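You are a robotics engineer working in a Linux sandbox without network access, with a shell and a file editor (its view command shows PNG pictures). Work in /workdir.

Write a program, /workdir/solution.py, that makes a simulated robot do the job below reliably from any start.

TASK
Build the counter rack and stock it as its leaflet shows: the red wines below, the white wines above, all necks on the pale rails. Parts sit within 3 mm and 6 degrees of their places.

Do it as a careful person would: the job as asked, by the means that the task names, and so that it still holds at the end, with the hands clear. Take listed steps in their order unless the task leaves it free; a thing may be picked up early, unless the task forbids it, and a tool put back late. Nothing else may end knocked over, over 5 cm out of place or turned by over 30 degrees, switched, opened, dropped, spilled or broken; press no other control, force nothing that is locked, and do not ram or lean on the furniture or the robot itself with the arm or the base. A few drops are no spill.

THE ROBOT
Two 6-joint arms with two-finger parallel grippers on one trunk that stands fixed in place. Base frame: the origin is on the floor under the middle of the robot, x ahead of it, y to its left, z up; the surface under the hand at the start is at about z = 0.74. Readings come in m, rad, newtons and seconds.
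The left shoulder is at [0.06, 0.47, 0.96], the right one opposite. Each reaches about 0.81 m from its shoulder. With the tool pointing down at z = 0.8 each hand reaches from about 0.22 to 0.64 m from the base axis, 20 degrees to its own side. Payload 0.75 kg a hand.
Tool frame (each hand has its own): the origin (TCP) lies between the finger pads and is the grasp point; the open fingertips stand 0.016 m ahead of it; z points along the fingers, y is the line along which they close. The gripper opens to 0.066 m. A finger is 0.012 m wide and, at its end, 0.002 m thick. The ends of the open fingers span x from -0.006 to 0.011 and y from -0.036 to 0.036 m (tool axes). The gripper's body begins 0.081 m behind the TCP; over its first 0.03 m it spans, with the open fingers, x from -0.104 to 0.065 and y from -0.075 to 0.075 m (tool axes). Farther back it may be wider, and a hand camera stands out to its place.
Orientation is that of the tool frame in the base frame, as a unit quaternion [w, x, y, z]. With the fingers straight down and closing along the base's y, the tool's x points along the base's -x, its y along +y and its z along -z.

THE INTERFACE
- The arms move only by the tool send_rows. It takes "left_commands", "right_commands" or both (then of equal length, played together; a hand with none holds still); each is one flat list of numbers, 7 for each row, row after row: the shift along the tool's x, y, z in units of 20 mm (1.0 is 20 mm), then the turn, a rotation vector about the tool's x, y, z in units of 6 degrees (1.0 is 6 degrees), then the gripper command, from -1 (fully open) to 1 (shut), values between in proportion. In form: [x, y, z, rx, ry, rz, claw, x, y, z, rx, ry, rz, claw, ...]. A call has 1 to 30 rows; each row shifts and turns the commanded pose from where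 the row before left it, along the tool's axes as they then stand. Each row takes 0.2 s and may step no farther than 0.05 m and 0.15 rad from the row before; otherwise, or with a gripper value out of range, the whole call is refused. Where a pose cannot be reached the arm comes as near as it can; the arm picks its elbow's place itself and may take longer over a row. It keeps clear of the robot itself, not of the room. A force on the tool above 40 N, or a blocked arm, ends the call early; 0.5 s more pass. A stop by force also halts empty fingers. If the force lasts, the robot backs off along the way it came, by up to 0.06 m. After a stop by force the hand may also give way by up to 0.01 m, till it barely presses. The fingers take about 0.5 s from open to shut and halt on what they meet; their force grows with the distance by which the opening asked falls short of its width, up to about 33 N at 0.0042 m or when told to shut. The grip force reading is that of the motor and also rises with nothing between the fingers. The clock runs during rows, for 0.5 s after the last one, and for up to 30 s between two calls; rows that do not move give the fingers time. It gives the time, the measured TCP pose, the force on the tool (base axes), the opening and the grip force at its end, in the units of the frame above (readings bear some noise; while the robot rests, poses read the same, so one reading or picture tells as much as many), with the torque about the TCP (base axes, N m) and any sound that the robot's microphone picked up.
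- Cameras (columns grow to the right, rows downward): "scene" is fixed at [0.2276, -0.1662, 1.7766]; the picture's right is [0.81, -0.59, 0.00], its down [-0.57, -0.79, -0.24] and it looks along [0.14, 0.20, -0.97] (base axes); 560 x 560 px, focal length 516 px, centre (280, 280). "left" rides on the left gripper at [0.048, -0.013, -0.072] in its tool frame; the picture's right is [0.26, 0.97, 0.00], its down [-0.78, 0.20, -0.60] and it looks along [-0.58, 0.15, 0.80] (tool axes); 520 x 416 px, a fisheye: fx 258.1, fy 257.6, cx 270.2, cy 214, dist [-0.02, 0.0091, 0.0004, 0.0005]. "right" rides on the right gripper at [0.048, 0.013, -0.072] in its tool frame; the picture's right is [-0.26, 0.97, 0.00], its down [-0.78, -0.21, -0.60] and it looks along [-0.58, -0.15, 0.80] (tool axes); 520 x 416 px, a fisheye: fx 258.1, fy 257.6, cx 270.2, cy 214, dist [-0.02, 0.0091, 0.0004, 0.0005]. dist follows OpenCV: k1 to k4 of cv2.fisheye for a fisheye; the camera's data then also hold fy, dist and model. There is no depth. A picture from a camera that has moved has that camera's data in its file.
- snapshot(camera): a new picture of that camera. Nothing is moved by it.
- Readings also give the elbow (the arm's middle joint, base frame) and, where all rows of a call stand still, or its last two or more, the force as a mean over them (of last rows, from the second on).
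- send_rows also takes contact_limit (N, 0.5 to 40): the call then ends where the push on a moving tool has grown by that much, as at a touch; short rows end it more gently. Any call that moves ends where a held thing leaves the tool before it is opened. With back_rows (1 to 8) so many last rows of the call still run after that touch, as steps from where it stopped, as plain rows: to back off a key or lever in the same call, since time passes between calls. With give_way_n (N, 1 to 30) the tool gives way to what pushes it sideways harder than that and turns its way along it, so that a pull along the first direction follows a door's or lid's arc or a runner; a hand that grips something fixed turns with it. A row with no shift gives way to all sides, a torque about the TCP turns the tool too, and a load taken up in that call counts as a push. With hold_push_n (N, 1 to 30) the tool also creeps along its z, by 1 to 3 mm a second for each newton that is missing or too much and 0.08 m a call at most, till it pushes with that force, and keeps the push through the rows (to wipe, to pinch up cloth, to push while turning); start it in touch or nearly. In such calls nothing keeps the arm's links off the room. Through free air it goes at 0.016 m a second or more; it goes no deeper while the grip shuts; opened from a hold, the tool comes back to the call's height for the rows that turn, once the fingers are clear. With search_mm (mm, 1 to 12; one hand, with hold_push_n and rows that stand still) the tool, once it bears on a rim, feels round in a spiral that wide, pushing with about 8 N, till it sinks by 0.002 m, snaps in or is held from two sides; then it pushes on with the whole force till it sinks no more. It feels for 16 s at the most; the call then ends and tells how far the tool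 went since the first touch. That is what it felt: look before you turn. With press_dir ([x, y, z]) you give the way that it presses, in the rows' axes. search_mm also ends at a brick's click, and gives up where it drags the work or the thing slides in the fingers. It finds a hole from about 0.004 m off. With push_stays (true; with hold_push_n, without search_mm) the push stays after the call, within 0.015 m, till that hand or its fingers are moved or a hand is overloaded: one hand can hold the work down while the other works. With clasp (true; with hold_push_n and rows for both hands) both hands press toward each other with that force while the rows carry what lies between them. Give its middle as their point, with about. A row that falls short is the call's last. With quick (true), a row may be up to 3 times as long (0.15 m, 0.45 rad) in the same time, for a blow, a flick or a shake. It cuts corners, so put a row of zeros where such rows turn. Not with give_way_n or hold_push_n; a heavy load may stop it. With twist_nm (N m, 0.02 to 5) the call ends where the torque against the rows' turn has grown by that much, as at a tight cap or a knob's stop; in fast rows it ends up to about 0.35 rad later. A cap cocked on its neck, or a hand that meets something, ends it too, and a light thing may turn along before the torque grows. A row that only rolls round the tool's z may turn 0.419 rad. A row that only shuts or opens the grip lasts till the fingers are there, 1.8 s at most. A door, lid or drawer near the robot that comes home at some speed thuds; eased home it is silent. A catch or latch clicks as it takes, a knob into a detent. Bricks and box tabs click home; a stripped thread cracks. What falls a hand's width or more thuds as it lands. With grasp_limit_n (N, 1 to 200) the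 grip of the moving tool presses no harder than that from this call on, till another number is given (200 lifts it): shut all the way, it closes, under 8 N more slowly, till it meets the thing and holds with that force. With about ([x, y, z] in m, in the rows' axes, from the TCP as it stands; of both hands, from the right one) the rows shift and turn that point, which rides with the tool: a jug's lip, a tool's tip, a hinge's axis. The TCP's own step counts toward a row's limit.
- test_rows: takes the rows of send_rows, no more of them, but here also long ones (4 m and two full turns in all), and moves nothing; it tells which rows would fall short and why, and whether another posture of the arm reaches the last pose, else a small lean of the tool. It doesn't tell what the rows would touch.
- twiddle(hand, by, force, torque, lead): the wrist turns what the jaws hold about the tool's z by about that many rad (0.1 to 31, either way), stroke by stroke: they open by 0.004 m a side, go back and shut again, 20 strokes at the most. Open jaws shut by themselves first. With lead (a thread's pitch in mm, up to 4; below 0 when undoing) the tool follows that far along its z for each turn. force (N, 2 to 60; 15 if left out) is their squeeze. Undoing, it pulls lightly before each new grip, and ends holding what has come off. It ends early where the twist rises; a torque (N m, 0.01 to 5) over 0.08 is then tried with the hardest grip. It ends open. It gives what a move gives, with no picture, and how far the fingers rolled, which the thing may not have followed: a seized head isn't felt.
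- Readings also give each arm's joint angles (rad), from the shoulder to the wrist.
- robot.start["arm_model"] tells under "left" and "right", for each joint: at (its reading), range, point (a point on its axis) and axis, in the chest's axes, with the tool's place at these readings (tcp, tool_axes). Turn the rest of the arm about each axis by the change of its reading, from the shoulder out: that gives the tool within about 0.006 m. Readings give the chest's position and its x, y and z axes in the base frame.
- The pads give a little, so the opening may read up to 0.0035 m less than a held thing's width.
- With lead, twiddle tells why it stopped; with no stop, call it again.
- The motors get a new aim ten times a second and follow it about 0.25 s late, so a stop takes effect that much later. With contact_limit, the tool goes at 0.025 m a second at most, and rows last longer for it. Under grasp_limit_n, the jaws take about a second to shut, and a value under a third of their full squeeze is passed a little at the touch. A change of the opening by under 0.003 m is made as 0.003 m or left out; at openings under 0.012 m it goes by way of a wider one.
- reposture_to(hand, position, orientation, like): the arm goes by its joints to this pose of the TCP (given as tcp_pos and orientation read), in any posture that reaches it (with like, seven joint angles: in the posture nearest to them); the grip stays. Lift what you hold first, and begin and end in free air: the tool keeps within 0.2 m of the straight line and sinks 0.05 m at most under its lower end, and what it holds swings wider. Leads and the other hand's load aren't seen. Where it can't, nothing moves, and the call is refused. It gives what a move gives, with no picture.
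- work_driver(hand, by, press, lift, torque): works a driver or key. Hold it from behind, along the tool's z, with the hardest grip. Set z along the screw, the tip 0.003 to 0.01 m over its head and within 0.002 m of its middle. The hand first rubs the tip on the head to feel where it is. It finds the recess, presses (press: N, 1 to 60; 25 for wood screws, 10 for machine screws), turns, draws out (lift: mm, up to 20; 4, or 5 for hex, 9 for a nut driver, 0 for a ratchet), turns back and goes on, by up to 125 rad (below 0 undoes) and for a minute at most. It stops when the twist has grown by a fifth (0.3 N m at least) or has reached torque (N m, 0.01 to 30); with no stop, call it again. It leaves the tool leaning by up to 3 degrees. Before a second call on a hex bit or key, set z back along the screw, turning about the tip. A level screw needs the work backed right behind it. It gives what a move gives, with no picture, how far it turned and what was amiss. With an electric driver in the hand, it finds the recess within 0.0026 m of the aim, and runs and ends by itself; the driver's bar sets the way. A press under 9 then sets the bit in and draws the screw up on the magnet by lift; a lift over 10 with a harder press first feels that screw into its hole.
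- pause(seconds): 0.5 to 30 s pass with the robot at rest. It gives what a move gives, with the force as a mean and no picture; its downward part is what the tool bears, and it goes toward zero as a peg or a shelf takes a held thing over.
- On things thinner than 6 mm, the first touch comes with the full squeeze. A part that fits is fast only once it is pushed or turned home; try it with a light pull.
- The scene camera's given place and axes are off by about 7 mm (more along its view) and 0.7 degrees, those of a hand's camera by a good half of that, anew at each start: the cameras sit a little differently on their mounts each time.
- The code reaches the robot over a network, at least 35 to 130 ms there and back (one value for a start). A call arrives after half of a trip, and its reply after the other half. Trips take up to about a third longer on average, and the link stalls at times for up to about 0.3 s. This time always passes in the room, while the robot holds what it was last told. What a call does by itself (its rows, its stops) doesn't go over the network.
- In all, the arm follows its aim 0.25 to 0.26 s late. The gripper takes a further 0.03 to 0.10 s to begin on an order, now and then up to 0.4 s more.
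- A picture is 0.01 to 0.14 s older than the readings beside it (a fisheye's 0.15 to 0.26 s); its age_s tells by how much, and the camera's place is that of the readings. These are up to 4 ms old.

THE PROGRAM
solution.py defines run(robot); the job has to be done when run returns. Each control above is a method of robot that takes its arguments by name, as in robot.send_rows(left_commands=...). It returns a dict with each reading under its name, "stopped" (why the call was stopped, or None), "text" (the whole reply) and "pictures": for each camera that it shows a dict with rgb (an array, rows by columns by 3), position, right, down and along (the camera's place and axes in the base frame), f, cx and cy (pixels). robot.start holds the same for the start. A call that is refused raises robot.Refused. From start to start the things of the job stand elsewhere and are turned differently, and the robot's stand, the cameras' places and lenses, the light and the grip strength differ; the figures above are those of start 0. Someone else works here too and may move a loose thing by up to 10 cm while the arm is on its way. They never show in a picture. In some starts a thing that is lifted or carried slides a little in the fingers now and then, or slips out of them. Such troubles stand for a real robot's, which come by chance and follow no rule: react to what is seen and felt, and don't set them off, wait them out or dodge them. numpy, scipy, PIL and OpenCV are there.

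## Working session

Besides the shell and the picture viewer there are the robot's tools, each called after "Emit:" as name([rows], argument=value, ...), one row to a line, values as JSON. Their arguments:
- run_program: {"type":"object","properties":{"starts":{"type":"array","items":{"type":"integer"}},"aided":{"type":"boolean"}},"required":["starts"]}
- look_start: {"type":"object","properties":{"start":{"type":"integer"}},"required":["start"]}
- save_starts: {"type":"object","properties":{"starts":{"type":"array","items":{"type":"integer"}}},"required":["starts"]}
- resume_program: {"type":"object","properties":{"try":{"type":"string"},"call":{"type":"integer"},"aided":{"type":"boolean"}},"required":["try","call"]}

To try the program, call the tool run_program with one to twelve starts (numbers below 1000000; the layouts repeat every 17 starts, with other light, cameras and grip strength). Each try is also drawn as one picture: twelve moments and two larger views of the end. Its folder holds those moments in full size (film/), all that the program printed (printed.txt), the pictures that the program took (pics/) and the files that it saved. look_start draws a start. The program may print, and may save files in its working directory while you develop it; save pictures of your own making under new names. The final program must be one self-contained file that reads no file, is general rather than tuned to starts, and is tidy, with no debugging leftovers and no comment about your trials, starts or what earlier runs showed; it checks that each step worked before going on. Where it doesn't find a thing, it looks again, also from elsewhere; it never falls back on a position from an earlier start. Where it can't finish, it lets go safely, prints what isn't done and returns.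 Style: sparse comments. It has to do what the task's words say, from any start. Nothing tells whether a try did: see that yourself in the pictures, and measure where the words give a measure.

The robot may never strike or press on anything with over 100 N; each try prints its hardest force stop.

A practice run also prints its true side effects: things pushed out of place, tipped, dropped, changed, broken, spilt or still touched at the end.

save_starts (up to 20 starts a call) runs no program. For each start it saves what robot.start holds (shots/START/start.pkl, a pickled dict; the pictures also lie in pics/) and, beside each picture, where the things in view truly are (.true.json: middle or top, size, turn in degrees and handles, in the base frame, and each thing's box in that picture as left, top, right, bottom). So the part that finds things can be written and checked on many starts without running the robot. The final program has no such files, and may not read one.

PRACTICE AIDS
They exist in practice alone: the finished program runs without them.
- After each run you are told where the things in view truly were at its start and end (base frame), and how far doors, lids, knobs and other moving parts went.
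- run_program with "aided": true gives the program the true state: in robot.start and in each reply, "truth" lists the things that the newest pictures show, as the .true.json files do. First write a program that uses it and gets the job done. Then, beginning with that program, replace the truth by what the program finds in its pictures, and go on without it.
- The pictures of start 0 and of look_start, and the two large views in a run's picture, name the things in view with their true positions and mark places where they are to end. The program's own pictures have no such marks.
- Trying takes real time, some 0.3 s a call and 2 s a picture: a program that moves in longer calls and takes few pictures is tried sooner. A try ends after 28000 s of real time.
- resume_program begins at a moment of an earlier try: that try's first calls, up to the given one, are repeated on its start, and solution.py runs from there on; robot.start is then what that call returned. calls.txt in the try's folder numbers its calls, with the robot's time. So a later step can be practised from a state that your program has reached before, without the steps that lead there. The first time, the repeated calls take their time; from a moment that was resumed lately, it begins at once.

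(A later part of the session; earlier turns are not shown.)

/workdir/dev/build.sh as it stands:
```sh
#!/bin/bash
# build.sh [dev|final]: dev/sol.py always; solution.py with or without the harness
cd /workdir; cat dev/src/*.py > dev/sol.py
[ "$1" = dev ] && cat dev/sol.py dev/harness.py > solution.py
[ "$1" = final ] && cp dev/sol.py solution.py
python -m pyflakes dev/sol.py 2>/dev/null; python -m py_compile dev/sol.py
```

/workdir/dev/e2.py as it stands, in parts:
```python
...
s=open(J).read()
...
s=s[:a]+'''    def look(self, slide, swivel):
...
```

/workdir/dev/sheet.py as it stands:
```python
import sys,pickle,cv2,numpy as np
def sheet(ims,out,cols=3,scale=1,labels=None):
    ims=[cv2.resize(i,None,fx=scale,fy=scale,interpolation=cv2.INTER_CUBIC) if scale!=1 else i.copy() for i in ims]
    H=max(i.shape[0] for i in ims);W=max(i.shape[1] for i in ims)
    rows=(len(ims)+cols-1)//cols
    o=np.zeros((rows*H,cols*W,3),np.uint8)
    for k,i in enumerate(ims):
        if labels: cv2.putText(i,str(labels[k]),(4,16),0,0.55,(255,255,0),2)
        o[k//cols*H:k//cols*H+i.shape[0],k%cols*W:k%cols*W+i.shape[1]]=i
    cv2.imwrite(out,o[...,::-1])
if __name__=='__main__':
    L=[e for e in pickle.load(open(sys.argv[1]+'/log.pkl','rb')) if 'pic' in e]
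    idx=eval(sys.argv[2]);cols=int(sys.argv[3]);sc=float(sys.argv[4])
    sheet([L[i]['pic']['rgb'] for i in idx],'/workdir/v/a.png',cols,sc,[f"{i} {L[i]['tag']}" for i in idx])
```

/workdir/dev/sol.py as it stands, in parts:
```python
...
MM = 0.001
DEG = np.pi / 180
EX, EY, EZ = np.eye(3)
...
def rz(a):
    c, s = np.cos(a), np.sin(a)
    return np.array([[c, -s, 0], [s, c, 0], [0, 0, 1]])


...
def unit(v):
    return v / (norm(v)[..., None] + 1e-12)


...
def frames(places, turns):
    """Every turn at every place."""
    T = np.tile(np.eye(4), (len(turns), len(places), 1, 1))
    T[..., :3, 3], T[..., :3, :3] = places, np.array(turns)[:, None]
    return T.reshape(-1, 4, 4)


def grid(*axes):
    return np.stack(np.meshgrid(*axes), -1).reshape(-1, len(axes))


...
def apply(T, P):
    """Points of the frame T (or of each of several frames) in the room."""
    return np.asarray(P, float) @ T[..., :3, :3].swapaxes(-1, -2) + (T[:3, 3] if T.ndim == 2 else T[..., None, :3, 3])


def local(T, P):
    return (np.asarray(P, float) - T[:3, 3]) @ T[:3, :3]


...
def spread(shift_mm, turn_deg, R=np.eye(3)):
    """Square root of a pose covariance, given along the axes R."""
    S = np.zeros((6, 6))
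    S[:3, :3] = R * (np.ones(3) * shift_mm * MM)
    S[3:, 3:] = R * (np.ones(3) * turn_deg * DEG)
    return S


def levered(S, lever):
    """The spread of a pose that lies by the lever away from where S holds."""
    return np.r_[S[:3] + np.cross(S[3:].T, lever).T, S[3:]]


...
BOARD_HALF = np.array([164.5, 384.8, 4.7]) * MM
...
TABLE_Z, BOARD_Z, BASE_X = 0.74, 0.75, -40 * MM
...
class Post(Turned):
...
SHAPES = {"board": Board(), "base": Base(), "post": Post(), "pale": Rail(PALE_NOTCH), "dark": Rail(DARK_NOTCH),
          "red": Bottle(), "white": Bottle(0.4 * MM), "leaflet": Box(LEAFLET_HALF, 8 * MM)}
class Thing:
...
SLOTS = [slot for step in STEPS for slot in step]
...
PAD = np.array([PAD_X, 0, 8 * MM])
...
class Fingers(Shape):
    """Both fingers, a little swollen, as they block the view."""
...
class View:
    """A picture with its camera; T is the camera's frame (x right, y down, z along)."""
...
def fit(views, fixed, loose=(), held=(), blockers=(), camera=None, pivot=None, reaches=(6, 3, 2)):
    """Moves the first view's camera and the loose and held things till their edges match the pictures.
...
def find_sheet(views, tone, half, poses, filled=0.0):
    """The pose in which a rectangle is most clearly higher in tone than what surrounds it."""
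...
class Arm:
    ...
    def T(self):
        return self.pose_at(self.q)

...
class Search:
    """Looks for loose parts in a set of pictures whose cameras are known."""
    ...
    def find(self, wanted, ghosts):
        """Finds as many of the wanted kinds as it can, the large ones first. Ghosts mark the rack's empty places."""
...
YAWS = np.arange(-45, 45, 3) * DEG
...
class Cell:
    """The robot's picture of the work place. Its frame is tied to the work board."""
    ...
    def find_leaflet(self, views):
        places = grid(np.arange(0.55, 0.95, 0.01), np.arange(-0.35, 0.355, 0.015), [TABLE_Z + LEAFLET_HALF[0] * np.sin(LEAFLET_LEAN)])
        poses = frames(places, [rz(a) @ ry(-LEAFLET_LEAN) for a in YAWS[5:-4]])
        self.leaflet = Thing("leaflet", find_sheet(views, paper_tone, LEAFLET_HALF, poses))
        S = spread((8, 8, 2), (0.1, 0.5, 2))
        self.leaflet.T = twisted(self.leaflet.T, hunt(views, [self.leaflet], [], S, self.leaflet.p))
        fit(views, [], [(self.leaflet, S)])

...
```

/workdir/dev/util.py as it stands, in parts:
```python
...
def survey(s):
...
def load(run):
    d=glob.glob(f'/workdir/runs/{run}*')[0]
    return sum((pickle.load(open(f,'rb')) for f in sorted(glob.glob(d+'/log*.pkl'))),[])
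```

```bash
cd /workdir && cat dev/src/50_cell.py
```

```text
# ---------------------------------------------------------------- what stands where

# Where a hand looks from: x and y (to its own side) from the board's middle, its turn and its tilt.
STATIONS = ((-0.1, 0.1, -40, -5), (0.06, 0.12, -30, 20), (0.08, 0.32, 0, 15), (-0.05, 0.33, -15, -10))
YAWS = np.arange(-45, 45, 3) * DEG


def clearance(P, things):
    """How far each point is from the parts, and from the board, the table and the robot's platform."""
    below = np.minimum(P[..., 2] - TABLE_Z, np.maximum(P[..., 0] - PLATFORM[0], P[..., 2] - PLATFORM[1]))
    around = np.ones(P.shape[:-1])
    for thing in things:
        near = (np.abs(local(thing.T, P)) < thing.shape.half + 40 * MM).all(-1)
        if near.any():
            gaps = below if thing.kind == "board" else around
            gaps[near] = np.minimum(gaps[near], thing.distance(P[near]) - 5 * MM * (thing.kind in ("leaflet", "hand")))
    return around, below


def shown(mark, least):
    """Whether enough of a thing's edges were matched, if enough were in sight to tell."""
    share, count = mark
    return share > least or count < 60


def grade(part, marks):
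    """Its share of matched edges, allowing for the faint outline of glass."""
    return marks[part][0] + 0.08 * (part.kind in BOTTLES)


def levelled(thing):
    """Its turn as it would rest on a flat top."""
    R = thing.T[:3, :3]
    if isinstance(thing.shape, Turned) and abs(R[2, 2]) < 0.7:
        return rz(np.arctan2(R[1, 2], R[0, 2])) @ LYING
    k = np.abs(R[2]).argmax()
    return swing(R[:, k] * np.sign(R[2, k]), EZ) @ R


class Cell:
    """The robot's picture of the work place. Its frame is tied to the work board."""

    def __init__(self, robot):
        self.robot = robot
        self.arms = [Arm(robot, "left"), Arm(robot, "right")]
        self.board = self.base = self.leaflet = self.scene_pose = None
        self.parts, self.shunned = [], []
        self.surveys = 0

    def things(self, but=None):
        return [thing for thing in [self.board, self.base, self.leaflet] + self.parts if thing and thing is not but]

    def place(self, slot):
        return self.base.T @ slot.pose

    def occupant(self, slot):
        return next((part for part in self.parts if part.seat is slot), None)

    def rack(self):
        return [self.base] + [part for part in self.parts if part.seat]

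    def other(self, arm):
        return self.arms[arm is self.arms[0]]

    def other_hand(self, arm):
        other = self.other(arm)
        return Thing("hand", other.rough_pose(other.q), Hand(other.width))

    def snapshot(self, camera):
        return View(self.robot.snapshot(camera=camera)["pictures"][camera])

    def without_arms(self, view):
        for arm in self.arms:
            for P in arm.limbs(arm.q):
                view.cover(view.usable, P, 4)
        return view

    @staticmethod
    def without_fingers(view, arm):
        for side in (1, -1):
            view.cover(view.usable, apply(view.T @ inv(arm.mount), (FINGER_POINTS + arm.width / 2 * EY) * (1, side, 1)), 3)
        return view

    def park(self, arm):
        turn = rz(0.8 * arm.side)
        q = arm.chain.solve(frame(arm.chain.shoulder + turn @ (0.27, 0, 0.08), turn @ DOWN))
        if np.abs(arm.q - q).max() > 0.1:
            if self.parts:
                self.route(arm, arm.pose_at(q))
            else:
                arm.sweep([q])

    def route(self, arm, goal):
        """Takes the hand to the pose by the lowest clear way."""
        start, last = arm.T, arm.joints_for(goal)
        things = self.things(arm.held) + [self.other_hand(arm)]
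        P = hand_points(max(arm.width, arm.opening))[::2]
        if arm.held:
            P = np.vstack([P, apply(arm.hold, arm.held.shape.skin[::3])])
        options = []
        for height in min(start[2, 3], goal[2, 3]) + np.arange(0, 0.28, 0.025):
            stations = [arm.joints_for(arm.within_reach(shifted(T, (height - T[2, 3]) * EZ)))
                        for T in (start, goal) if height > T[2, 3] + 5 * MM] + [last]
            path = np.vstack([np.linspace(a, b, int(np.abs(b - a).max() / 0.04) + 2) for a, b in zip([arm.q] + stations, stations)])
            points = apply(np.array([arm.rough_pose(q) for q in path]), P)
            gaps = np.minimum(*clearance(points, things)).min(1)
            wanted = np.min([gaps[end] - 2 * MM + 0.3 * norm(points - points[end]).max(1) for end in (0, -1)], 0)
            options.append(((gaps - np.minimum(wanted, 25 * MM)).min(), stations))
            if options[-1][0] >= 0:
                break
        spare, stations = max(options, key=lambda option: option[0])
        if spare < -15 * MM:
            raise Trouble("no clear way for the %s arm" % arm.name)
        arm.sweep(stations)

    def slack_of(self, thing):
        if thing is self.base:
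            return spread((0.5, 0.5, 0.1), (0.02, 0.02, 0.2))
        if thing is self.leaflet:
            return spread((2, 2, 1), (0.1, 0.4, 0.5))
        return spread((0.5, 0.5, 0.2), 0.2) if thing.seat else rest_spread(thing, self.board, 1.2)

    def tidy(self, thing):
        """Corrects a measured pose by what bears the thing: its seat or a flat top."""
        if thing.seat:
            T = self.place(thing.seat)
            thing.T = shifted(T, local(T, thing.p)[2] * T[:3, 2] * (thing.kind in BOTTLES))
        elif thing is not self.leaflet:
            T = frame(thing.p, levelled(thing))
            P = apply(T, thing.shape.skin)
            floor = ground(self.board, P[P[:, 2] < P[:, 2].min() + 3 * MM])
            T = shifted(T, (floor.max() - P[:, 2].min()) * EZ)
            change = norm(T[:3, 3] - thing.p) + thing.shape.half.max() * angle(thing.axis, Thing(thing.kind, T).axis)
            if np.ptp(floor) == 0 and change < 3.5 * MM and (thing.kind not in RAILS or norm(twist(T, thing.T)[3:]) < 6 * DEG):
                thing.T = T

    def register(self, arm, view, q, travel, focus=None, doubt=None):
        """Fits a hand's picture to the things, and learns from it where they and the tool are.

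        The thing in focus, standing or held, may be off by the spread doubt.
        Gives each thing's share of matched edges and their number.
        """
        T, C = arm.calibration.predict(q, arm.load, travel)
        pivot, standing, screens = T[:3, 3], self.things(arm.held), [self.other_hand(arm)]
        trials = []
        for seed, widen in enumerate((1.0, 1.5, 2.5, 4.0)):
            copies = {thing: Thing(thing.kind, thing.T) for thing in standing}
            fingers = Thing("fingers", T, Fingers(arm.width))
            riding = [(fingers, np.zeros((6, 6)))]
            if arm.held:
                held = Thing(arm.held.kind, T @ arm.hold)
                S = doubt if focus is arm.held else spread((0.6, 0.2, 0.6), (0.4, 0.8, 0.4), T[:3, :3])
                riding.append((held, levered(S * widen ** 1.7, held.p - apply(T, PAD))))
            riders = [thing for thing, _ in riding]
            view.T, S = T @ arm.mount, 1.4 * widen * root(C)
            for scale in (1, 0.3) if norm(S[:3]).max() > 8 * MM else (1,):
                back = -hunt([view], list(copies.values()), riders + screens, scale * S, pivot, seed)
                for thing in riders + [view]:
                    thing.T = twisted(thing.T, back, pivot)
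            loose = [(copies[thing], doubt * widen if thing is focus else self.slack_of(thing)) for thing in standing[1:]]
            groups = [([thing], S_thing) for thing, S_thing in loose + riding[1:] if thing is copies.get(focus) or thing in riders]
            if seed and not trials[0][-1]:
                groups.insert(0, ([copies[thing] for thing in self.rack()], widen * spread((1.5, 1.5, 0), (0, 0, 0.7))))
            for group, S_group in groups:
                others = [thing for thing in riders + screens + list(copies.values()) if thing not in group]
                d, middle = hunt([view], group, others, S_group, group[0].p, seed), group[0].p
                for thing in group:
                    thing.T = twisted(thing.T, d, middle)
            marks, covariances = fit([view], [copies[self.board]], loose, riding, screens, S, pivot, reaches=(5, 3, 2))
            if arm.held:
                copies[arm.held] = held
            marks = {thing: marks[copy] for thing, copy in copies.items()}
            shares, counts = np.array([marks[thing] for thing in standing]).T
            grades = [shares @ counts / (counts.sum() + 10)] + [grade(thing, marks) for thing in {focus, arm.held} if thing]
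            base_fits = shown(marks[self.base], 0.42)
            trials.append((sum(grades) + 0.3 * base_fits - 0.06 * seed, marks, copies, view.T, covariances[0], base_fits))
            if min(grades) > 0.46 and base_fits:
                break
        _, marks, copies, view.T, C, _ = max(trials, key=lambda trial: trial[0])
        shares, counts = np.array([marks[thing] for thing in standing]).T
        if shares @ counts < 0.22 * (counts.sum() + 30):
            return None
        tool = view.T @ inv(arm.mount)
        arm.calibration.add(q, arm.load, travel, tool, C)
        for thing, copy in copies.items():
            if marks[thing][0] > 0.3:
                thing.T = copy.T
                if thing is arm.held:
                    arm.hold = inv(tool) @ copy.T
        for thing in standing[1:]:
            self.tidy(thing)
        return marks

    def look(self, arm, focus=None, doubt=None):
        """Makes sure that the rack, the thing in focus and the held one are where they are thought to be."""
        marks = self.register(arm, self.snapshot(arm.name), arm.q, arm.travel, focus, doubt)
        if marks is None:
            raise Trouble("the %s hand's picture does not match the work place" % arm.name)
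        if not shown(marks[self.base], 0.27) or not all(shown(marks[thing], 0.12) for thing in self.rack()):
            raise Trouble("the rack is not as it was")
        for part in (focus, arm.held):
            if part and grade(part, marks) < 0.38:
                if part not in [arm.held for arm in self.arms]:
                    self.parts.remove(part)
                raise Trouble("the %s part is not where it should be" % part.kind)

    def find_board(self):
        views = [self.without_arms(self.snapshot("scene"))]
        views += [self.without_fingers(self.snapshot(arm.name), arm) for arm in self.arms]
        for arm in self.arms:
            arm.calibration = Calibration(arm.chain)
            self.park(arm)
        views += [self.without_arms(self.snapshot("scene"))] * 2
        places = grid(np.arange(0.28, 0.66, 0.015), np.arange(-0.35, 0.355, 0.015), [BOARD_Z])
        T = find_sheet(views, felt_tone, BOARD_HALF, frames(places, [rz(a) for a in YAWS]), 0.5)
        near = frames(grid(*[np.arange(-48, 49, 4) * MM] * 2, [0]), [rz(a) for a in np.arange(-6, 7) * DEG])
        seen = find_sheet([views[0], views[-1]], felt_tone, BOARD_HALF, T @ near)
        self.board = Thing("board", frame((T[:3, 3] + seen[:3, 3]) / 2, seen[:3, :3]))
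        self.base = Thing("base", self.board.T @ frame(BASE_X * EX))
        self.scene_pose = self.board.T @ inv(seen) @ views[0].T

    def overview(self):
        """The scene camera's picture, if it can be matched to the board."""
        view = self.without_arms(self.snapshot("scene"))
        fixed, pivot = [self.board, self.base], self.board.p
        S = spread((8, 8, 15), (0.7, 0.7, 2))
        options = []
        for seed in range(4):
            view.T = self.scene_pose
            view.T = twisted(view.T, -hunt([view], fixed, self.parts, S * (0.2, 1, 1, 2)[seed], pivot, seed), pivot)
            marks, _ = fit([view], fixed, blockers=self.parts, camera=S, pivot=pivot)
            options.append((sum(share * min(count / 60, 1) for share, count in marks.values()), view.T))
        grade, view.T = max(options, key=lambda option: option[0])
        if grade < 0.8:
            return []
        self.scene_pose = view.T
        return [view]

    def tour(self, arm):
        """The hand's pictures of its side of the board; each survey looks from other places."""
        rng = np.random.default_rng(self.surveys)
        shots = []
        for station in STATIONS:
            x, y, turn, tilt = station + min(self.surveys, 1) * rng.uniform(-1, 1, 4) * (0.04, 0.04, 25, 6)
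            T = arm.within_reach(frame(self.board.p + (x, arm.side * y, 0.23), rz(arm.side * turn * DEG) @ ry(-tilt * DEG) @ DOWN))
            if self.parts:
                self.route(arm, T)
            else:
                arm.sweep([arm.joints_for(T)])
            shots.append((self.snapshot(arm.name), arm.q, arm.travel))
        if not arm.calibration.records:
            arm.mount = find_mount([view for view, _, _ in shots], arm.mount, arm.width)
        views = []
        for shot in shots + shots:
            if shot[0] not in views and self.register(arm, *shot):
                views.append(shot[0])
        self.park(arm)
        return [self.without_fingers(view, arm) for view in views]

    def find_leaflet(self, views):
        places = grid(np.arange(0.55, 0.95, 0.01), np.arange(-0.35, 0.355, 0.015), [TABLE_Z + LEAFLET_HALF[0] * np.sin(LEAFLET_LEAN)])
        poses = frames(places, [rz(a) @ ry(-LEAFLET_LEAN) for a in YAWS[5:-4]])
        self.leaflet = Thing("leaflet", find_sheet(views, paper_tone, LEAFLET_HALF, poses))
        S = spread((8, 8, 2), (0.1, 0.5, 2))
        self.leaflet.T = twisted(self.leaflet.T, hunt(views, [self.leaflet], [], S, self.leaflet.p))
        fit(views, [], [(self.leaflet, S)])

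    def survey(self):
        """Measures the base and every known part anew, and searches for what is missing."""
        if not self.board:
            self.find_board()
        for arm in self.arms:
            self.park(arm)
        views = [view for arm in self.arms for view in self.tour(arm)]
        self.surveys += 1
        if len(views) < 3:
            self.board, self.leaflet, self.parts = None, None, []
            raise Trouble("the work board with the rack's base is not in sight")
        views = self.overview() + views
        if not self.leaflet:
            self.find_leaflet(views)
        if fit(views, self.things(), reaches=(2,))[0][self.base][0] < 0.4:
            Search(views, self.board, [self.leaflet]).relocate(self.base)
            for thing in self.rack():
                self.tidy(thing)
        marks, _ = fit(views, self.things()[:3], [(part, rest_spread(part, self.board, 1.5)) for part in self.parts])
        self.parts = [part for part in self.parts if marks[part][0] > (0.22 if part.seat else 0.35) or part.seat and marks[part][1] < 40]
        missing = [slot.kind for slot in SLOTS]
        for part in self.parts:
            missing.remove(part.kind)
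        empty = [Thing(slot.kind, self.place(slot)) for slot in SLOTS if not self.occupant(slot)]
        self.parts += Search(views, self.board, self.things()[1:]).find(missing, empty)
```

```bash
cd /workdir && cat dev/src/70_job.py
```

```text
# ---------------------------------------------------------------- setting down

# The points of a part that have to meet their marks.
LEADS = {"post": [(0, 0, -PIN_END)]}
LEADS.update(dict.fromkeys(RAILS, [(0, y, -RAIL_HALF[2]) for y in (-HOLE_Y, HOLE_Y)]))
LEADS.update(dict.fromkeys(BOTTLES, [(0, 0, z) for z in (-RAIL_X, RAIL_X)]))
STEP = 4.5 * MM
CATCH = 1.7 * MM  # how far off a pin still finds its hole
RESTING = 0.9 * MM  # a part that is seen no higher than this rests
LOOSE = 2.2  # a pin seen farther off than so many tolerances lies against its hole's wall


class Descent:
    """Lowers the held part in short steps, with a look after each. Heights count from where it is to rest."""

    def __init__(self, cell, move, pinned, aside):
        self.cell, self.arm, self.part = cell, move.arm, move.part
        self.pose = inv(cell.base.T) @ move.end
        self.leads = local(move.end, apply(move.stop, LEADS[self.part.kind]))
        self.mouth = PIN if pinned else 1 * MM
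        self.tolerance = np.array((0.55, 0.55, 1.5) if pinned else (0.8, 1.0, 1.5)) * MM
        self.aside = aside
        self.pinch = None

    @property
    def end(self):
        return self.cell.base.T @ self.pose

    @property
    def off(self):
        return apply(self.part.T, self.leads) - apply(self.end, self.leads)

    @property
    def height(self):
        return self.off[:, 2].max()

    @property
    def entered(self):
        return self.height < self.mouth - 3 * MM

    @property
    def miss(self):
        """The worst sideways error, in tolerances."""
        return norm(((self.off - self.aside) / self.tolerance)[:, :2]).max()

    @property
    def lean(self):
        """How far the pads hold a post beside its hole's axis."""
        return (apply(self.arm.T, self.pinch) - self.end[:3, 3] - self.aside) * (1, 1, 0)

    @property
    def askew(self):
        """In tolerances. A post that is let go askew springs out of its hole."""
        turn = off_place(self.part, self.end)[1]
        if self.part.kind != "post":
            return turn / (1.8 * DEG)
        return max(norm(self.lean) / (1.1 * MM), turn / (1.2 * DEG) * (self.miss < LOOSE))

    def tool(self, height):
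        return shifted(self.end, height * EZ + self.aside) @ inv(self.arm.hold)

    def look(self, slide, swivel):
        self.cell.look(self.arm, self.part, spread((slide, 0.2, slide), (0.4, swivel, 0.4), self.arm.T[:3, :3]))

    def step(self, height, push=0.0):
        arm, free = self.arm, height > self.mouth
        T, points = self.tool(height), list(apply(arm.hold, self.leads))
        if self.part.kind == "post" and self.entered:
            points.append(self.pinch)
            if self.height < 2 * MM or self.miss > LOOSE:
                # With its lower end held fast, a post swivels between the pads: only their place counts.
                T, points = shifted(arm.T, (height - self.height) * EZ - self.lean), [self.pinch]
        arm.nudge(T, points, self.tolerance, free=free, push=push)
        self.look(0.45, 0.8 if free or self.part.kind in BOTTLES else 2)

    def line_up(self, rounds):
        """Comes down to just above the mouth. Only a steady way down is exact, so each new try begins higher up."""
        for attempt in range(rounds):
            self.arm.glide(self.tool(self.mouth + 3.3 * STEP), step=4 * MM)
            self.look(0.9, 1.5)
            for _ in range(5):
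                if self.height > self.mouth + 4.2 * MM:
                    self.step(max(self.height - STEP, self.mouth + 2.5 * MM))
            if self.miss < 2 + 0.4 * attempt:
                break
        self.pinch = apply(self.arm.hold, local(self.arm.hold, PAD) * EZ)

    def sink(self, give):
        """Goes on down till the part rests or lags by more than give, which keeps the push at a few newtons."""
        aim = self.mouth + 1 * MM
        while aim > 0 and self.height > RESTING:
            aim = max(min(self.height - STEP, aim - 2.3 * MM), 0)
            self.step(aim, 0.4 * (aim == 0))
            if self.height - aim > give + 2.5 * MM * self.entered:
                return
        for push in (1.1, 1.8):
            before = self.height
            if before > RESTING:
                self.step(0, push)
            if self.height > before - 0.3 * MM:
                return

    def insert(self):
        """Brings pins and holes together; each miss tells where the hole is not."""
        rng = np.random.default_rng(0)
        holes = (rng.normal(0, 0.7, (1500, 1, 2)) + rng.normal(0, 0.35, (1500, len(self.leads), 2))) * MM
        odds, choices = np.ones(len(holes)), grid(*[np.arange(-5, 6) * 0.5 * MM] * 2, [0])

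        def caught(at):
            return 0.02 + 0.9 / (1 + np.exp((norm(holes - at[..., :2]) - 0.9 * CATCH) / (0.35 * MM)))

        for attempt in range(9):
            self.line_up(3)
            lined = self.off
            self.sink(5.5 * MM if len(self.leads) == 1 else 3.6 * MM)
            if self.height < (1.5 + 0.25 * attempt) * MM and self.askew < 1 + 0.1 * attempt:
                return
            tried = caught((lined + self.aside) / 2)
            odds *= np.where(self.off[:, 2] < self.mouth - 2 * MM, tried, 1 - tried).prod(1)
            self.aside = choices[(caught(choices[:, None, None]).prod(-1) @ odds).argmax()]
        raise Trouble("the %s part does not go in" % self.part.kind)

    def lay(self, exact):
        for attempt in range(4):
            self.line_up(1 + 2 * exact)
            self.sink(5 * MM)
            off = self.off.mean(0) - self.aside
            if off[2] > (4.5 if exact else 7) * MM:
                raise Trouble("the %s part does not come to rest" % self.part.kind)
            if not exact or abs(off @ self.part.axis) < (1.2 + 0.2 * attempt) * MM:
                return


# ---------------------------------------------------------------- the job

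EASY, HARD = 5, 14  # costs of a move
SETBACKS = 14


def off_place(part, T):
    """How far the part is from the pose, along the pose's axes, and the angle that matters for its kind."""
    turn = angle(part.axis, Thing(part.kind, T).axis)
    if part.kind not in BOTTLES:
        turn = min(turn, np.pi - turn)
    if part.kind in RAILS:
        turn = max(turn, angle(part.T[:3, 2], T[:3, 2]) / 3)
    return local(T, part.p), turn


class Job:
    def __init__(self, robot):
        self.cell = Cell(robot)
        self.misses = {slot: [] for slot in SLOTS}

    def ghosts(self, slots):
        return [Thing(slot.kind, self.cell.place(slot)) for slot in slots if not self.cell.occupant(slot)]

    def judge(self, part, along=2.5 * MM):
        """Notes the slot in which the part sits, as last seen. A bottle may lie off by so much along its axis."""
        part.seat = None
        for slot in SLOTS:
            if slot.kind == part.kind and not self.cell.occupant(slot):
                off, turn = off_place(part, self.cell.place(slot))
                if (norm(off[:2]) < 4 * MM and abs(off[2]) < (along if part.kind in BOTTLES else 4 * MM)
                        and turn < (5 if part.kind == "post" else 2.5) * DEG):
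                    part.seat = slot
        self.cell.tidy(part)

    def take(self, move, giver=None):
        cell, arm, part = self.cell, move.arm, move.part

        def above(height):
            T = part.T @ move.approach
            return shifted(T, height * way_out(T))

        def look(doubt):
            cell.look(arm, part, spread(doubt, 0.5 * doubt) if giver else rest_spread(part, cell.board, doubt))

        if not giver:
            cell.park(cell.other(arm))
        arm.opening = opening_for(move.width)
        cell.route(arm, above(HOVER))
        for doubt in (3.5, 1.5):
            look(doubt)
            if norm(twist(arm.T, above(HOVER)) * (1, 1, 0.3, 0.1, 0.1, 0.1)) < 3 * MM:
                break
            arm.glide(above(HOVER))
        cell.shunned.append(above(0))
        arm.glide(above(22 * MM))
        arm.settle(above(20 * MM), np.array([2, 2, 5]) * MM, 2)
        arm.glide(above(4 * MM))
        look(1.5)
        arm.settle(above(0), np.array([1.0, 1.0, 1.5]) * MM, 3)
        seen = inv(arm.T) @ part.T @ move.approach
        arm.grip(0)
        if not -6 * MM < arm.width - move.width < 9 * MM:
            raise Trouble("the fingers missed the %s part" % part.kind)
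        arm.held, arm.grasp, part.seat = part, arm.width, None
        slant = twist(move.grip, move.approach)[3:] @ EY * (part.kind in RAILS)
        d = twist(frame(PAD), seen @ frame(PAD)) * (1, 0, 1, 0, 1, 0)
        arm.hold = twisted(inv(move.grip), d, PAD) @ frame(R=ry(-slant / 2))
        if giver:
            self.let_go(giver)
            cell.park(giver)
        else:
            arm.glide(shifted(arm.T, 0.8 * HOVER * EZ), step=5 * MM)
        S = spread((1.2, 0.3, 1.2), (1, 2, 1), arm.T[:3, :3])
        S[3:] += np.outer((arm.T @ arm.hold)[:3, 1], np.r_[0, 0, 0, 0, 0, slant / 2])
        cell.look(arm, part, S)
        cell.shunned.pop()

    def let_go(self, arm):
        arm.held = None
        arm.grip(opening_for(arm.width + 2 * MM))
        arm.glide(shifted(arm.T, HOVER * way_out(arm.T)))

    def put(self, move, slot=None):
        """Sets the held part into the slot, or lays it down where the move ends."""
        cell, arm, part = self.cell, move.arm, move.part
        pinned = part.kind not in BOTTLES if slot else part.kind == "post" and abs(move.stop[2, 2]) > 0.9
        misses = self.misses.get(slot, [])
        descent = Descent(cell, move, pinned, -sum(misses[1:], np.zeros(3)))
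        cell.shunned.append(descent.tool(0))
        cell.route(arm, descent.tool(descent.mouth + 32 * MM))
        descent.look(1.2, 2)
        if pinned:
            descent.insert()
        else:
            descent.lay(bool(slot))
        cell.shunned.pop()
        part.T = descent.end if slot or pinned else frame(move.end[:3, 3], levelled(Thing(part.kind, move.end)))
        self.let_go(arm)
        cell.look(arm, part, spread(1.2, 1) if slot or pinned else spread(4, 3))
        if slot:
            if part.kind in BOTTLES and norm(off_place(part, cell.place(slot))[0][:2]) < 4 * MM:
                part.seat = slot
                cell.tidy(part)
                cell.look(arm, part, spread((1.5, 0.2, 0.1), 0.1))
                misses.append(0.8 * (part.p - cell.place(slot)[:3, 3]))
            self.judge(part, (1.7 if len(misses) < 4 else 2.5) * MM)

    def detour(self, part, slot, first):
        """The best first leg of a way to the slot, and the other hand's move if it has to take the part over.

        first gives the move that brings the part to a stop.
        """
        cell = self.cell
        fitting = slot or min((other for other in SLOTS if other.kind == part.kind), key=lambda other: norm(cell.place(other)[:3, 3] - part.p))
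        goal = Stance(cell, part, cell.place(fitting), "seat")
        options = [(np.inf, None, None)]
        for T in free_places(cell, part, cell.things(part) + self.ghosts(SLOTS), False, 40):
            move = first(T, "lay")
            if move.cost < np.inf:
                onward = Move(cell.arms, Stance(cell, part, T, "take"), goal).cost
                options.append((move.cost + min(onward, 100), move, None))
        if slot and part.kind in RAILS and min(option[0] for option in options) > 2 * HARD:
            for T in free_places(cell, part, cell.things(part), True, 150):
                move = first(T, "pass")
                if move.cost < np.inf:
                    things = cell.things(part) + [Thing("hand", T @ move.grip, Hand(move.width))]
                    onward = Move([cell.other(move.arm)], Stance(cell, part, T, "pass", things=things), goal)
                    options.append((move.cost + onward.cost, move, onward))
        return min(options, key=lambda option: option[0])

    def away(self, part, slot):
        source = Stance(self.cell, part, part.T, "take")
        return self.detour(part, slot, lambda T, purpose: Move(self.cell.arms, source, Stance(self.cell, part, T, purpose)))

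    def deliver(self, arm, slot):
        """Brings the held part to the slot, or as far as it can get as it is held. With no slot, lays it down."""
        cell, part = self.cell, arm.held

        def first(T, purpose):
            return Move([arm], Stance(cell, part, T, purpose, Grips([(inv(arm.hold), arm.width, 0)])))

        if slot:
            move = first(cell.place(slot), "seat")
            if move.cost < np.inf:
                return self.put(move, slot)
        _, move, onward = self.detour(part, slot, first)
        if not move:
            raise Trouble("no place to lay the %s part down" % part.kind)
        if not onward:
            return self.put(move)
        cell.route(arm, move.end @ move.grip)
        cell.look(arm, part, spread(1.2, 1.5))
        self.take(onward, arm)
        self.deliver(onward.arm, slot)

    def choose(self, step):
        """The next part to take, by its move, and the slot it is meant for."""
        cell = self.cell
        loose = [part for part in cell.parts if not part.seat and any(slot.kind == part.kind for slot in step)]
        empty = [slot for slot in step if not cell.occupant(slot)]
        for part in cell.parts:
            if not part.seat and clearance(apply(part.T, part.shape.skin), self.ghosts(step))[0].min() < 15 * MM:
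                if part in loose:
                    loose = [part]
                    break
                move = self.away(part, None)[1]
                if move:
                    return move, None
        sources = {part: Stance(cell, part, part.T, "take") for part in loose}
        moves = {(part, slot): Move(cell.arms, sources[part], Stance(cell, part, cell.place(slot), "seat"))
                 for part in loose for slot in empty if part.kind == slot.kind}
        if not moves:
            raise Trouble("a %s part is not to be found" % empty[0].kind)
        pairings = [[pair for pair in zip(order, empty) if pair in moves]
                    for order in itertools.permutations(loose + [None] * (len(empty) - len(loose)))]
        pairs = min(pairings, key=lambda pairing: sum(min(moves[pair].cost, 99) - 1000 for pair in pairing))
        easy = [pair for pair in pairs if moves[pair].cost < EASY]
        part, slot = max(easy, key=lambda pair: moves[pair].cost) if easy else min(pairs, key=lambda pair: moves[pair].cost)
        options = [(moves[part, slot].cost, moves[part, slot])]
        for sitter in [] if easy else [other for other in cell.parts if other.seat in step and other.kind == part.kind]:
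            shift = Move(cell.arms, Stance(cell, sitter, sitter.T, "take"), Stance(cell, sitter, cell.place(slot), "seat"))
            things = [thing for thing in cell.things(part) if thing is not sitter] + [Thing(part.kind, cell.place(slot))]
            refill = Move(cell.arms, sources[part], Stance(cell, part, cell.place(sitter.seat), "seat", things=things))
            options.append((shift.cost + refill.cost + 2, shift))
        if min(cost for cost, _ in options) > HARD:
            cost, move, _ = self.away(part, slot)
            options.append((cost + 4, move))
        cost, move = min(options, key=lambda option: option[0])
        if cost < np.inf:
            return move, slot
        neighbours = {other: other.distance(part.spine(1)).min() for other in cell.parts if other is not part and not other.seat}
        for other in sorted(neighbours, key=neighbours.get):
            move = self.away(other, None)[1] if neighbours[other] < 60 * MM else None
            if move:
                return move, None
        raise Trouble("a %s part is out of reach" % part.kind)

    def open_step(self):
        """The first step with an empty slot, apart from those that rails or bottles already cover."""
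        occupant = self.cell.occupant
        covered = max([k for k in (2, 3) if any(map(occupant, STEPS[k]))], default=0)
        return next((step for step in STEPS[covered:] if not all(map(occupant, step))), None)

    def free_hands(self):
        """Lays down whatever is still held and lifts the open hands."""
        cell = self.cell
        for arm in cell.arms:
            for attempt in range(4):
                try:
                    if arm.held and not arm.emptied:
                        arm.grip(0)
                    if arm.emptied:
                        cell.parts.remove(arm.held)
                        arm.held = None
                    if arm.held and attempt < 2:
                        arm.glide(shifted(arm.T, 25 * MM * EZ))
                        self.deliver(arm, None)
                    if arm.held:
                        gap = np.minimum(*clearance(apply(arm.T @ arm.hold, arm.held.shape.skin), cell.things(arm.held))).min()
                        arm.glide(shifted(arm.T, -gap * EZ), free=False)
                    if arm.T[2, 3] < BOARD_Z + 0.2 or arm.held:
                        self.let_go(arm)
                    break
                except Trouble as trouble:
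                    print(trouble)

    def round(self):
        """Looks everything over and does what is left. Tells whether the look found nothing to do."""
        self.cell.survey()
        for part in self.cell.parts:
            self.judge(part)
        for count in range(2 * len(SLOTS)):
            step = self.open_step()
            if not step:
                return count == 0
            move, slot = self.choose(step)
            self.take(move)
            self.deliver(move.arm, slot)
        return False

    def work(self):
        for _ in range(SETBACKS):
            try:
                if self.round():
                    break
            except Trouble as trouble:
                print(trouble)
                self.free_hands()
        left = [slot.kind for slot in SLOTS if not self.cell.occupant(slot)]
        print("not done, still to be set: " + ", ".join(left) if left else "the rack is built and stocked")


def run(robot):
    Job(robot).work()
```

```bash
cd /workdir/dev && cat t50.py util.py; ls -la /tmp/held.pkl; ls ../runs | tail -30; df -h /workdir | tail -1
```

```text
from util import *
np.set_printoptions(precision=2,suppress=True)
keep=[]
for run in ['026_start47','026_start45','026_start22','026_start37','026_start0','026_start1','026_start36']:
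    L=load(run);rows=[]
    for i,e in enumerate(L):
        if not e['held'] or not e['marks']: continue
        P=e['things'][-1][1];B=[T for k,T in e['things'] if k=='base'][0]
        b=[t for t in e['truth'] if 'base' in t['name']]
        if not b or abs(P[2,2])<0.9: continue
        near=min([t for t in e['truth'] if 'post' in t['name']],key=lambda t:norm(np.array(t['centre'])-P[:3,3]))
        err=local(B,P[:3,3])-(np.array(near['centre'])-np.array(b[0]['centre'])+0.02*EZ)
        if norm(err)>0.006 or local(B,P[:3,3])[2]>0.09 or norm(local(B,P[:3,3])[:2])>0.11: continue
        h=unit((e['T'][:3,3]-P[:3,3])*(1,1,0));ray=unit(e['T'][:3,3]-P[:3,3])
        ax=P[:3,2]*np.sign(P[2,2]);tl=min(near['tilt'],180-near['tilt'])
        rows.append([np.degrees(np.arcsin(ray[2])),err@h*1e3,err@np.cross(EZ,h)*1e3,err[2]*1e3,ax@h/DEG,tl])
        if i%4==0 or tl==0 and i%2==0: e['true_local']=np.array(near['centre'])-np.array(b[0]['centre'])+0.02*EZ;e['tl']=tl;e['run']=run;keep.append(e)
    R=np.array(rows)
    for lo,hi in((-30,25),(25,45),(45,90)):
        m=(R[:,0]>lo)&(R[:,0]<=hi)
        if m.sum()>3: print(run,(lo,hi),m.sum(),'toward/side/up',R[m,1:4].mean(0),R[m,1:4].std(0),'pitch at true 0: %.2f'%R[m&(R[:,5]==0),4].mean())
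pickle.dump(keep[::2],open('/tmp/held.pkl','wb'));print(len(keep))
import sys,pickle,json,time,glob;sys.path.insert(0,'/workdir/dev')
import numpy as np,cv2
import sol
from sol import *
from sheet import sheet
np.set_printoptions(precision=4,suppress=True,linewidth=170)
def truth(s):
    seen={}
    for c in ['scene','left','right']:
        for t in json.load(open(f'/workdir/shots/{s}/pics/000_{c}.true.json'))['things']: seen[(t['name'],tuple(t['centre']))]=t
    return list(seen.values())
def true_things(tr):
    out=[]
    for t in tr:
        n=t['name'];c=np.array(t['centre']);yaw=t['yaw']*DEG;tl=t['tilt']*DEG
        if 'post' in n: out.append(Thing('post',frame(c+(0.0005*EZ if not tl else 0),rz(yaw)@rx(-tl))))
        elif 'rail' in n: out.append(Thing(n[:4],frame(c,rz(yaw+np.pi/2)@ry(tl))))
        elif 'quarter' in n: out.append(Thing('red' if 'red' in n else 'white',frame(c+0.0005*EZ,ry(-np.pi/2))))
        elif 'base' in n: out.append(Thing('base',frame(c-0.02*EZ,rz(yaw+np.pi/2))))
        elif 'board' in n: out.append(Thing('board',frame(c-0.001*EZ,rz(yaw+np.pi/2))))
    return out
def rpose(r,h):
    w,x,y,z=r[h+'_orientation'];return frame(r[h+'_tcp_pos'],Rotation.from_quat([x,y,z,w]).as_matrix())
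def draw(view,things,blockers=(),scale=2,gamma=0.8):
    im=cv2.resize((255*(view.rgb/255.)**gamma).astype(np.uint8),None,fx=scale,fy=scale,interpolation=cv2.INTER_CUBIC)
    for t in things:
        P=t.edges(view.eye)[:,:3];P=P[view.visible(P,list(things)+list(blockers))]
        for u in (view.project(P)+0.5)*scale-0.5: cv2.circle(im,tuple(np.rint(u*16).astype(int)),12,(0,255,255) if t.kind!='post' else (255,0,255),-1,cv2.LINE_AA,4)
    return im
def pics(run): return [e for e in pickle.load(open(f'/workdir/runs/{run}/log.pkl','rb')) if 'pic' in e]
def darkmask(v):
    m=(v.smooth.max(-1)<62).astype(np.uint8)
    m=cv2.morphologyEx(m,cv2.MORPH_OPEN,np.ones((5,5)))
    n,lab=cv2.connectedComponents(m)
    m=np.isin(lab,[l for l in np.unique(lab[-6,40:-40]) if l]).astype(np.uint8)
    v.usable[cv2.dilate(m,np.ones((9,9)))>0]=0
def survey(s):
    import glob
    L=pickle.load(open(glob.glob(f'/workdir/runs/00[78]_start{s}/log.pkl')[0],'rb'))
    views=[];tr={}
    for e in L:
        v=View(e['pic']);v.T=e['T'];views.append(v)
        if 'tool' in e:
            for side in (1,-1): v.cover(v.usable,apply(e['tool'],(FINGER_POINTS+e['width']/2*EY)*(1,side,1)),3)
            v.usable[380:]=0
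        for t in e['truth']['things'] if isinstance(e['truth'],dict) else e['truth']: tr[(t['name'],tuple(t['centre']))]=t
    fixed=[Thing(k,L[0][k]) for k in ('board','base','leaflet')]
    if s==22: views=views[1:]
    tt=true_things(tr.values());tb=[t for t in tt if t.kind=='board'][0]
    M=fixed[0].T@inv(tb.T)
    for t in tt: t.T=M@t.T
    return views,fixed,[t for t in tt if t.kind not in('board','base')]
def load(run):
    d=glob.glob(f'/workdir/runs/{run}*')[0]
    return sum((pickle.load(open(f,'rb')) for f in sorted(glob.glob(d+'/log*.pkl'))),[])
-rw-r--r-- 1 agent agent 123528340 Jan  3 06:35 /tmp/held.pkl
016_start35
017_start35
018_start35
019_start0
020_start0
021_start0
022_start0
023_start35
023_start41
023_start45
023_start47
023_start50
023_start54
024_start34
024_start36
024_start45
024_start47
025_start22
025_start36
025_start37
025_start45
025_start47
026_start0
026_start1
026_start2
026_start22
026_start36
026_start37
026_start45
026_start47
/dev/vda        252G  3.7G   78G   5% /
```

```bash
cd /workdir/dev && ./build.sh dev && cat > t51.py <<'EOF'
from util import *
np.set_printoptions(precision=2,suppress=True)
K=pickle.load(open('/tmp/held.pkl','rb'))
def refit(e):
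    v=View(e['pic']);v.T=e['T'];T=e['tool']
    things=[Thing(k,P) for k,P in e['things']]
    held=things[-1];base=things[1]
    fingers=Thing('fingers',T,Fingers(e['width']))
    S=levered(spread((0.8,0.3,0.8),(0.4,1.5,0.4),T[:3,:3]),held.p-apply(T,PAD))
    loose=[(base,spread((0.5,0.5,0.1),(0.02,0.02,0.2)))]+[(t,spread(1,0.5)) for t in things[2:-1]]
    for _ in range(2):
        m,_c=fit([v],[things[0]],loose,[(fingers,np.zeros((6,6))),(held,S)],[],spread(1,0.4),T[:3,3],reaches=(3,2))
    P=held.T
    err=local(base.T,held.p)-e['true_local']
    h=unit((v.eye-held.p)*(1,1,0));ax=P[:3,2]*np.sign(P[2,2])
    return [np.degrees(np.arcsin(unit(v.eye-held.p)[2])),err@h*1e3,err@np.cross(EZ,h)*1e3,err[2]*1e3,ax@h/DEG,e['tl'],m[held][0]]
import itertools
for pr,nr,ph,pe in eval(sys.argv[1]):
    sol.POST_R,sol.PIN_R,sol.POST_HALF,sol.PIN_END=pr*MM,nr*MM,ph*MM,pe*MM
    sol.SHAPES['post']=sol.Post()
    R=np.array([refit(e) for e in K]);runs=np.array([e['run'] for e in K])
    print((pr,nr,ph,pe),'all',R[:,1:4].mean(0),R[:,1:4].std(0),'pitch %.2f+-%.2f'%(R[R[:,5]==0,4].mean(),R[R[:,5]==0,4].std()),'share %.3f'%R[:,6].mean())
    print('    toward by run',np.array([R[runs==r,1].mean() for r in dict.fromkeys(runs)]),'up',np.array([R[runs==r,3].mean() for r in dict.fromkeys(runs)]))
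EOF
time python t51.py "[(8.9,4.95,22.5,35.5),(9.0,5.0,22.5,35.5),(9.05,5.0,22.5,35.5),(9.1,5.05,22.5,35.5),(9.0,5.0,22.5,36),(9.0,5.0,22.5,35)]"
```

```text
(8.9, 4.95, 22.5, 35.5) all [ 0.55 -0.16  0.92] [0.77 0.73 0.51] pitch 0.07+-0.40 share 0.701
    toward by run [ 1.28  0.42  0.35  0.3  -0.83  0.54  0.81] up [1.08 0.76 1.   0.88 0.83 0.61 1.17]
(9.0, 5.0, 22.5, 35.5) all [ 0.16 -0.17  0.62] [0.77 0.72 0.5 ] pitch -0.11+-0.41 share 0.695
    toward by run [ 0.91  0.03 -0.04 -0.1  -1.25  0.12  0.4 ] up [0.85 0.48 0.61 0.62 0.58 0.29 0.76]
(9.05, 5.0, 22.5, 35.5) all [-0.02 -0.17  0.5 ] [0.77 0.72 0.5 ] pitch -0.17+-0.42 share 0.693
    toward by run [ 0.74 -0.14 -0.22 -0.27 -1.45 -0.07  0.22] up [0.75 0.37 0.44 0.51 0.47 0.15 0.6 ]
(9.1, 5.05, 22.5, 35.5) all [-0.23 -0.17  0.33] [0.78 0.72 0.52] pitch -0.28+-0.43 share 0.683
    toward by run [ 0.55 -0.34 -0.44 -0.49 -1.68 -0.29  0.  ] up [ 0.63  0.21  0.21  0.37  0.33 -0.02  0.37]
(9.0, 5.0, 22.5, 36) all [-0.17 -0.16  0.25] [0.78 0.72 0.55] pitch -0.21+-0.41 share 0.684
    toward by run [ 0.5  -0.32 -0.18 -0.54 -1.65 -0.21  0.31] up [ 0.48  0.07  0.4   0.12  0.1  -0.16  0.65]
(9.0, 5.0, 22.5, 35) all [ 0.42 -0.17  0.98] [0.78 0.72 0.51] pitch 0.09+-0.54 share 0.665
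    toward by run [ 1.17  0.31  0.16  0.23 -1.07  0.37  0.64] up [1.15 0.83 0.97 1.01 0.78 0.65 1.19]
real	1m34.084s
user	3m3.087s
sys	0m2.989s
```

```bash
cd /workdir/dev && cat t45.py | head -40; python t45.py 023 2>&1 | grep -E "pale|dark" | head -30
```

```text
import sys,glob,re
# at each release of a pinned part or bottle: last OFF line and true tilt
for f in sorted(sum((glob.glob(f'/workdir/runs/{p}*/trace.txt') for p in sys.argv[1:]),[])):
    print(f.split('/')[-2]);out=[];on=False
    for l in open(f):
        if 'TAKE' in l: kind=l.split()[2]+' '+l.split()[3][0]
        if 'PUT' in l: on=True;s='';ups=0;tilt='?'
        if not on: continue
        if ' tilt ' in l: tilt=l.split()[-1];tilt=min(int(tilt),180-int(tilt))
        if 'OFF' in l: off=re.search(r'OFF (.*) miss (\S+) turn (\S+)',l).groups()
        if 'LINE UP' in l: s+=' |'
        if 'SINK' in l: s+=' m'+off[1]
        if 'SUNK' in l: s+=' >'+l.split()[-1]
        if ' grip ' in l and 'TAKE' not in l or 'TROUBLE' in l:
            print('  ',kind,s,'end',off[0],'turn',off[2],'true',tilt,'TROUBLE'*('TROUBLE' in l));on=False
   dark l  | m1.7 >0.6 end [0.5 -0.3 0.6 -0.1 -0.3 0.5] turn 0.2 true 1 
   pale l  | m0.6 >0.5 end [-0.1 -0.2 0.5 0.4 -0.2 -1.7] turn 0.7 true 0 
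   pale r  | m0.6 >0.2 end [0.7 0.5 -0.1 0.4 0.5 0.2] turn 0.1 true 0 
   dark l  | m0.8 >0.4 end [0.1 -0.6 -0.5 0.1 -0.6 0.4] turn 0.3 true 0 
   dark l  | m1.1 >0.8 end [0.2 -0.8 0.8 0.5 -0.8 -0.0] turn 0.3 true 0 
   pale r  | m1.4 >0.4 end [-0.3 -0.5 0.4 0.0 -0.5 -0.2] turn 0.3 true 1 
   pale r  | m1.0 >0.6 end [-0.5 0.4 0.1 0.5 0.3 0.6] turn 0.4 true 0 
   dark l  | m1.2 >0.6 end [0.5 -0.7 0.2 0.7 -0.7 0.6] turn 0.5 true 1 
   pale r  | m1.8 >0.2 end [0.5 0.4 0.2 0.4 0.4 -0.1] turn 0.2 true 1 
   dark l  | m1.4 >12.9 | m1.7 >0.9 end [1.2 -0.3 0.9 0.9 -0.3 -0.2] turn 0.6 true 1 
```

```bash
cd /workdir/dev && cat > t52.py <<'EOF'
from util import *
import tracemalloc,resource
views,fixed,tt=survey(int(sys.argv[1]))
rss=lambda: resource.getrusage(resource.RUSAGE_SELF).ru_maxrss/1024
print('rss0',rss())
tracemalloc.start()
places = grid(np.arange(0.28, 0.66, 0.015), np.arange(-0.35, 0.355, 0.015), [BOARD_Z])
t=time.time();find_sheet(views[:5], felt_tone, BOARD_HALF, frames(places, [rz(a) for a in YAWS]), 0.5)
print('sheet',tracemalloc.get_traced_memory()[1]/1e6,rss(),time.time()-t);tracemalloc.reset_peak()
c=Cell.__new__(Cell);t=time.time();c.find_leaflet(views)
print('leaflet',tracemalloc.get_traced_memory()[1]/1e6,rss(),time.time()-t);tracemalloc.reset_peak()
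t=time.time();f=Search(views,fixed[0],fixed[1:]).find([s.kind for s in SLOTS],[])
print('find',len(f),tracemalloc.get_traced_memory()[1]/1e6,rss(),time.time()-t);tracemalloc.reset_peak()
EOF
python t52.py 19
```

```text
rss0 125.76953125
sheet 269.922044 417.04296875 3.770695924758911
leaflet 280.549771 447.10546875 5.524634122848511
find 10 328.78703 456.546875 9.562036037445068
```

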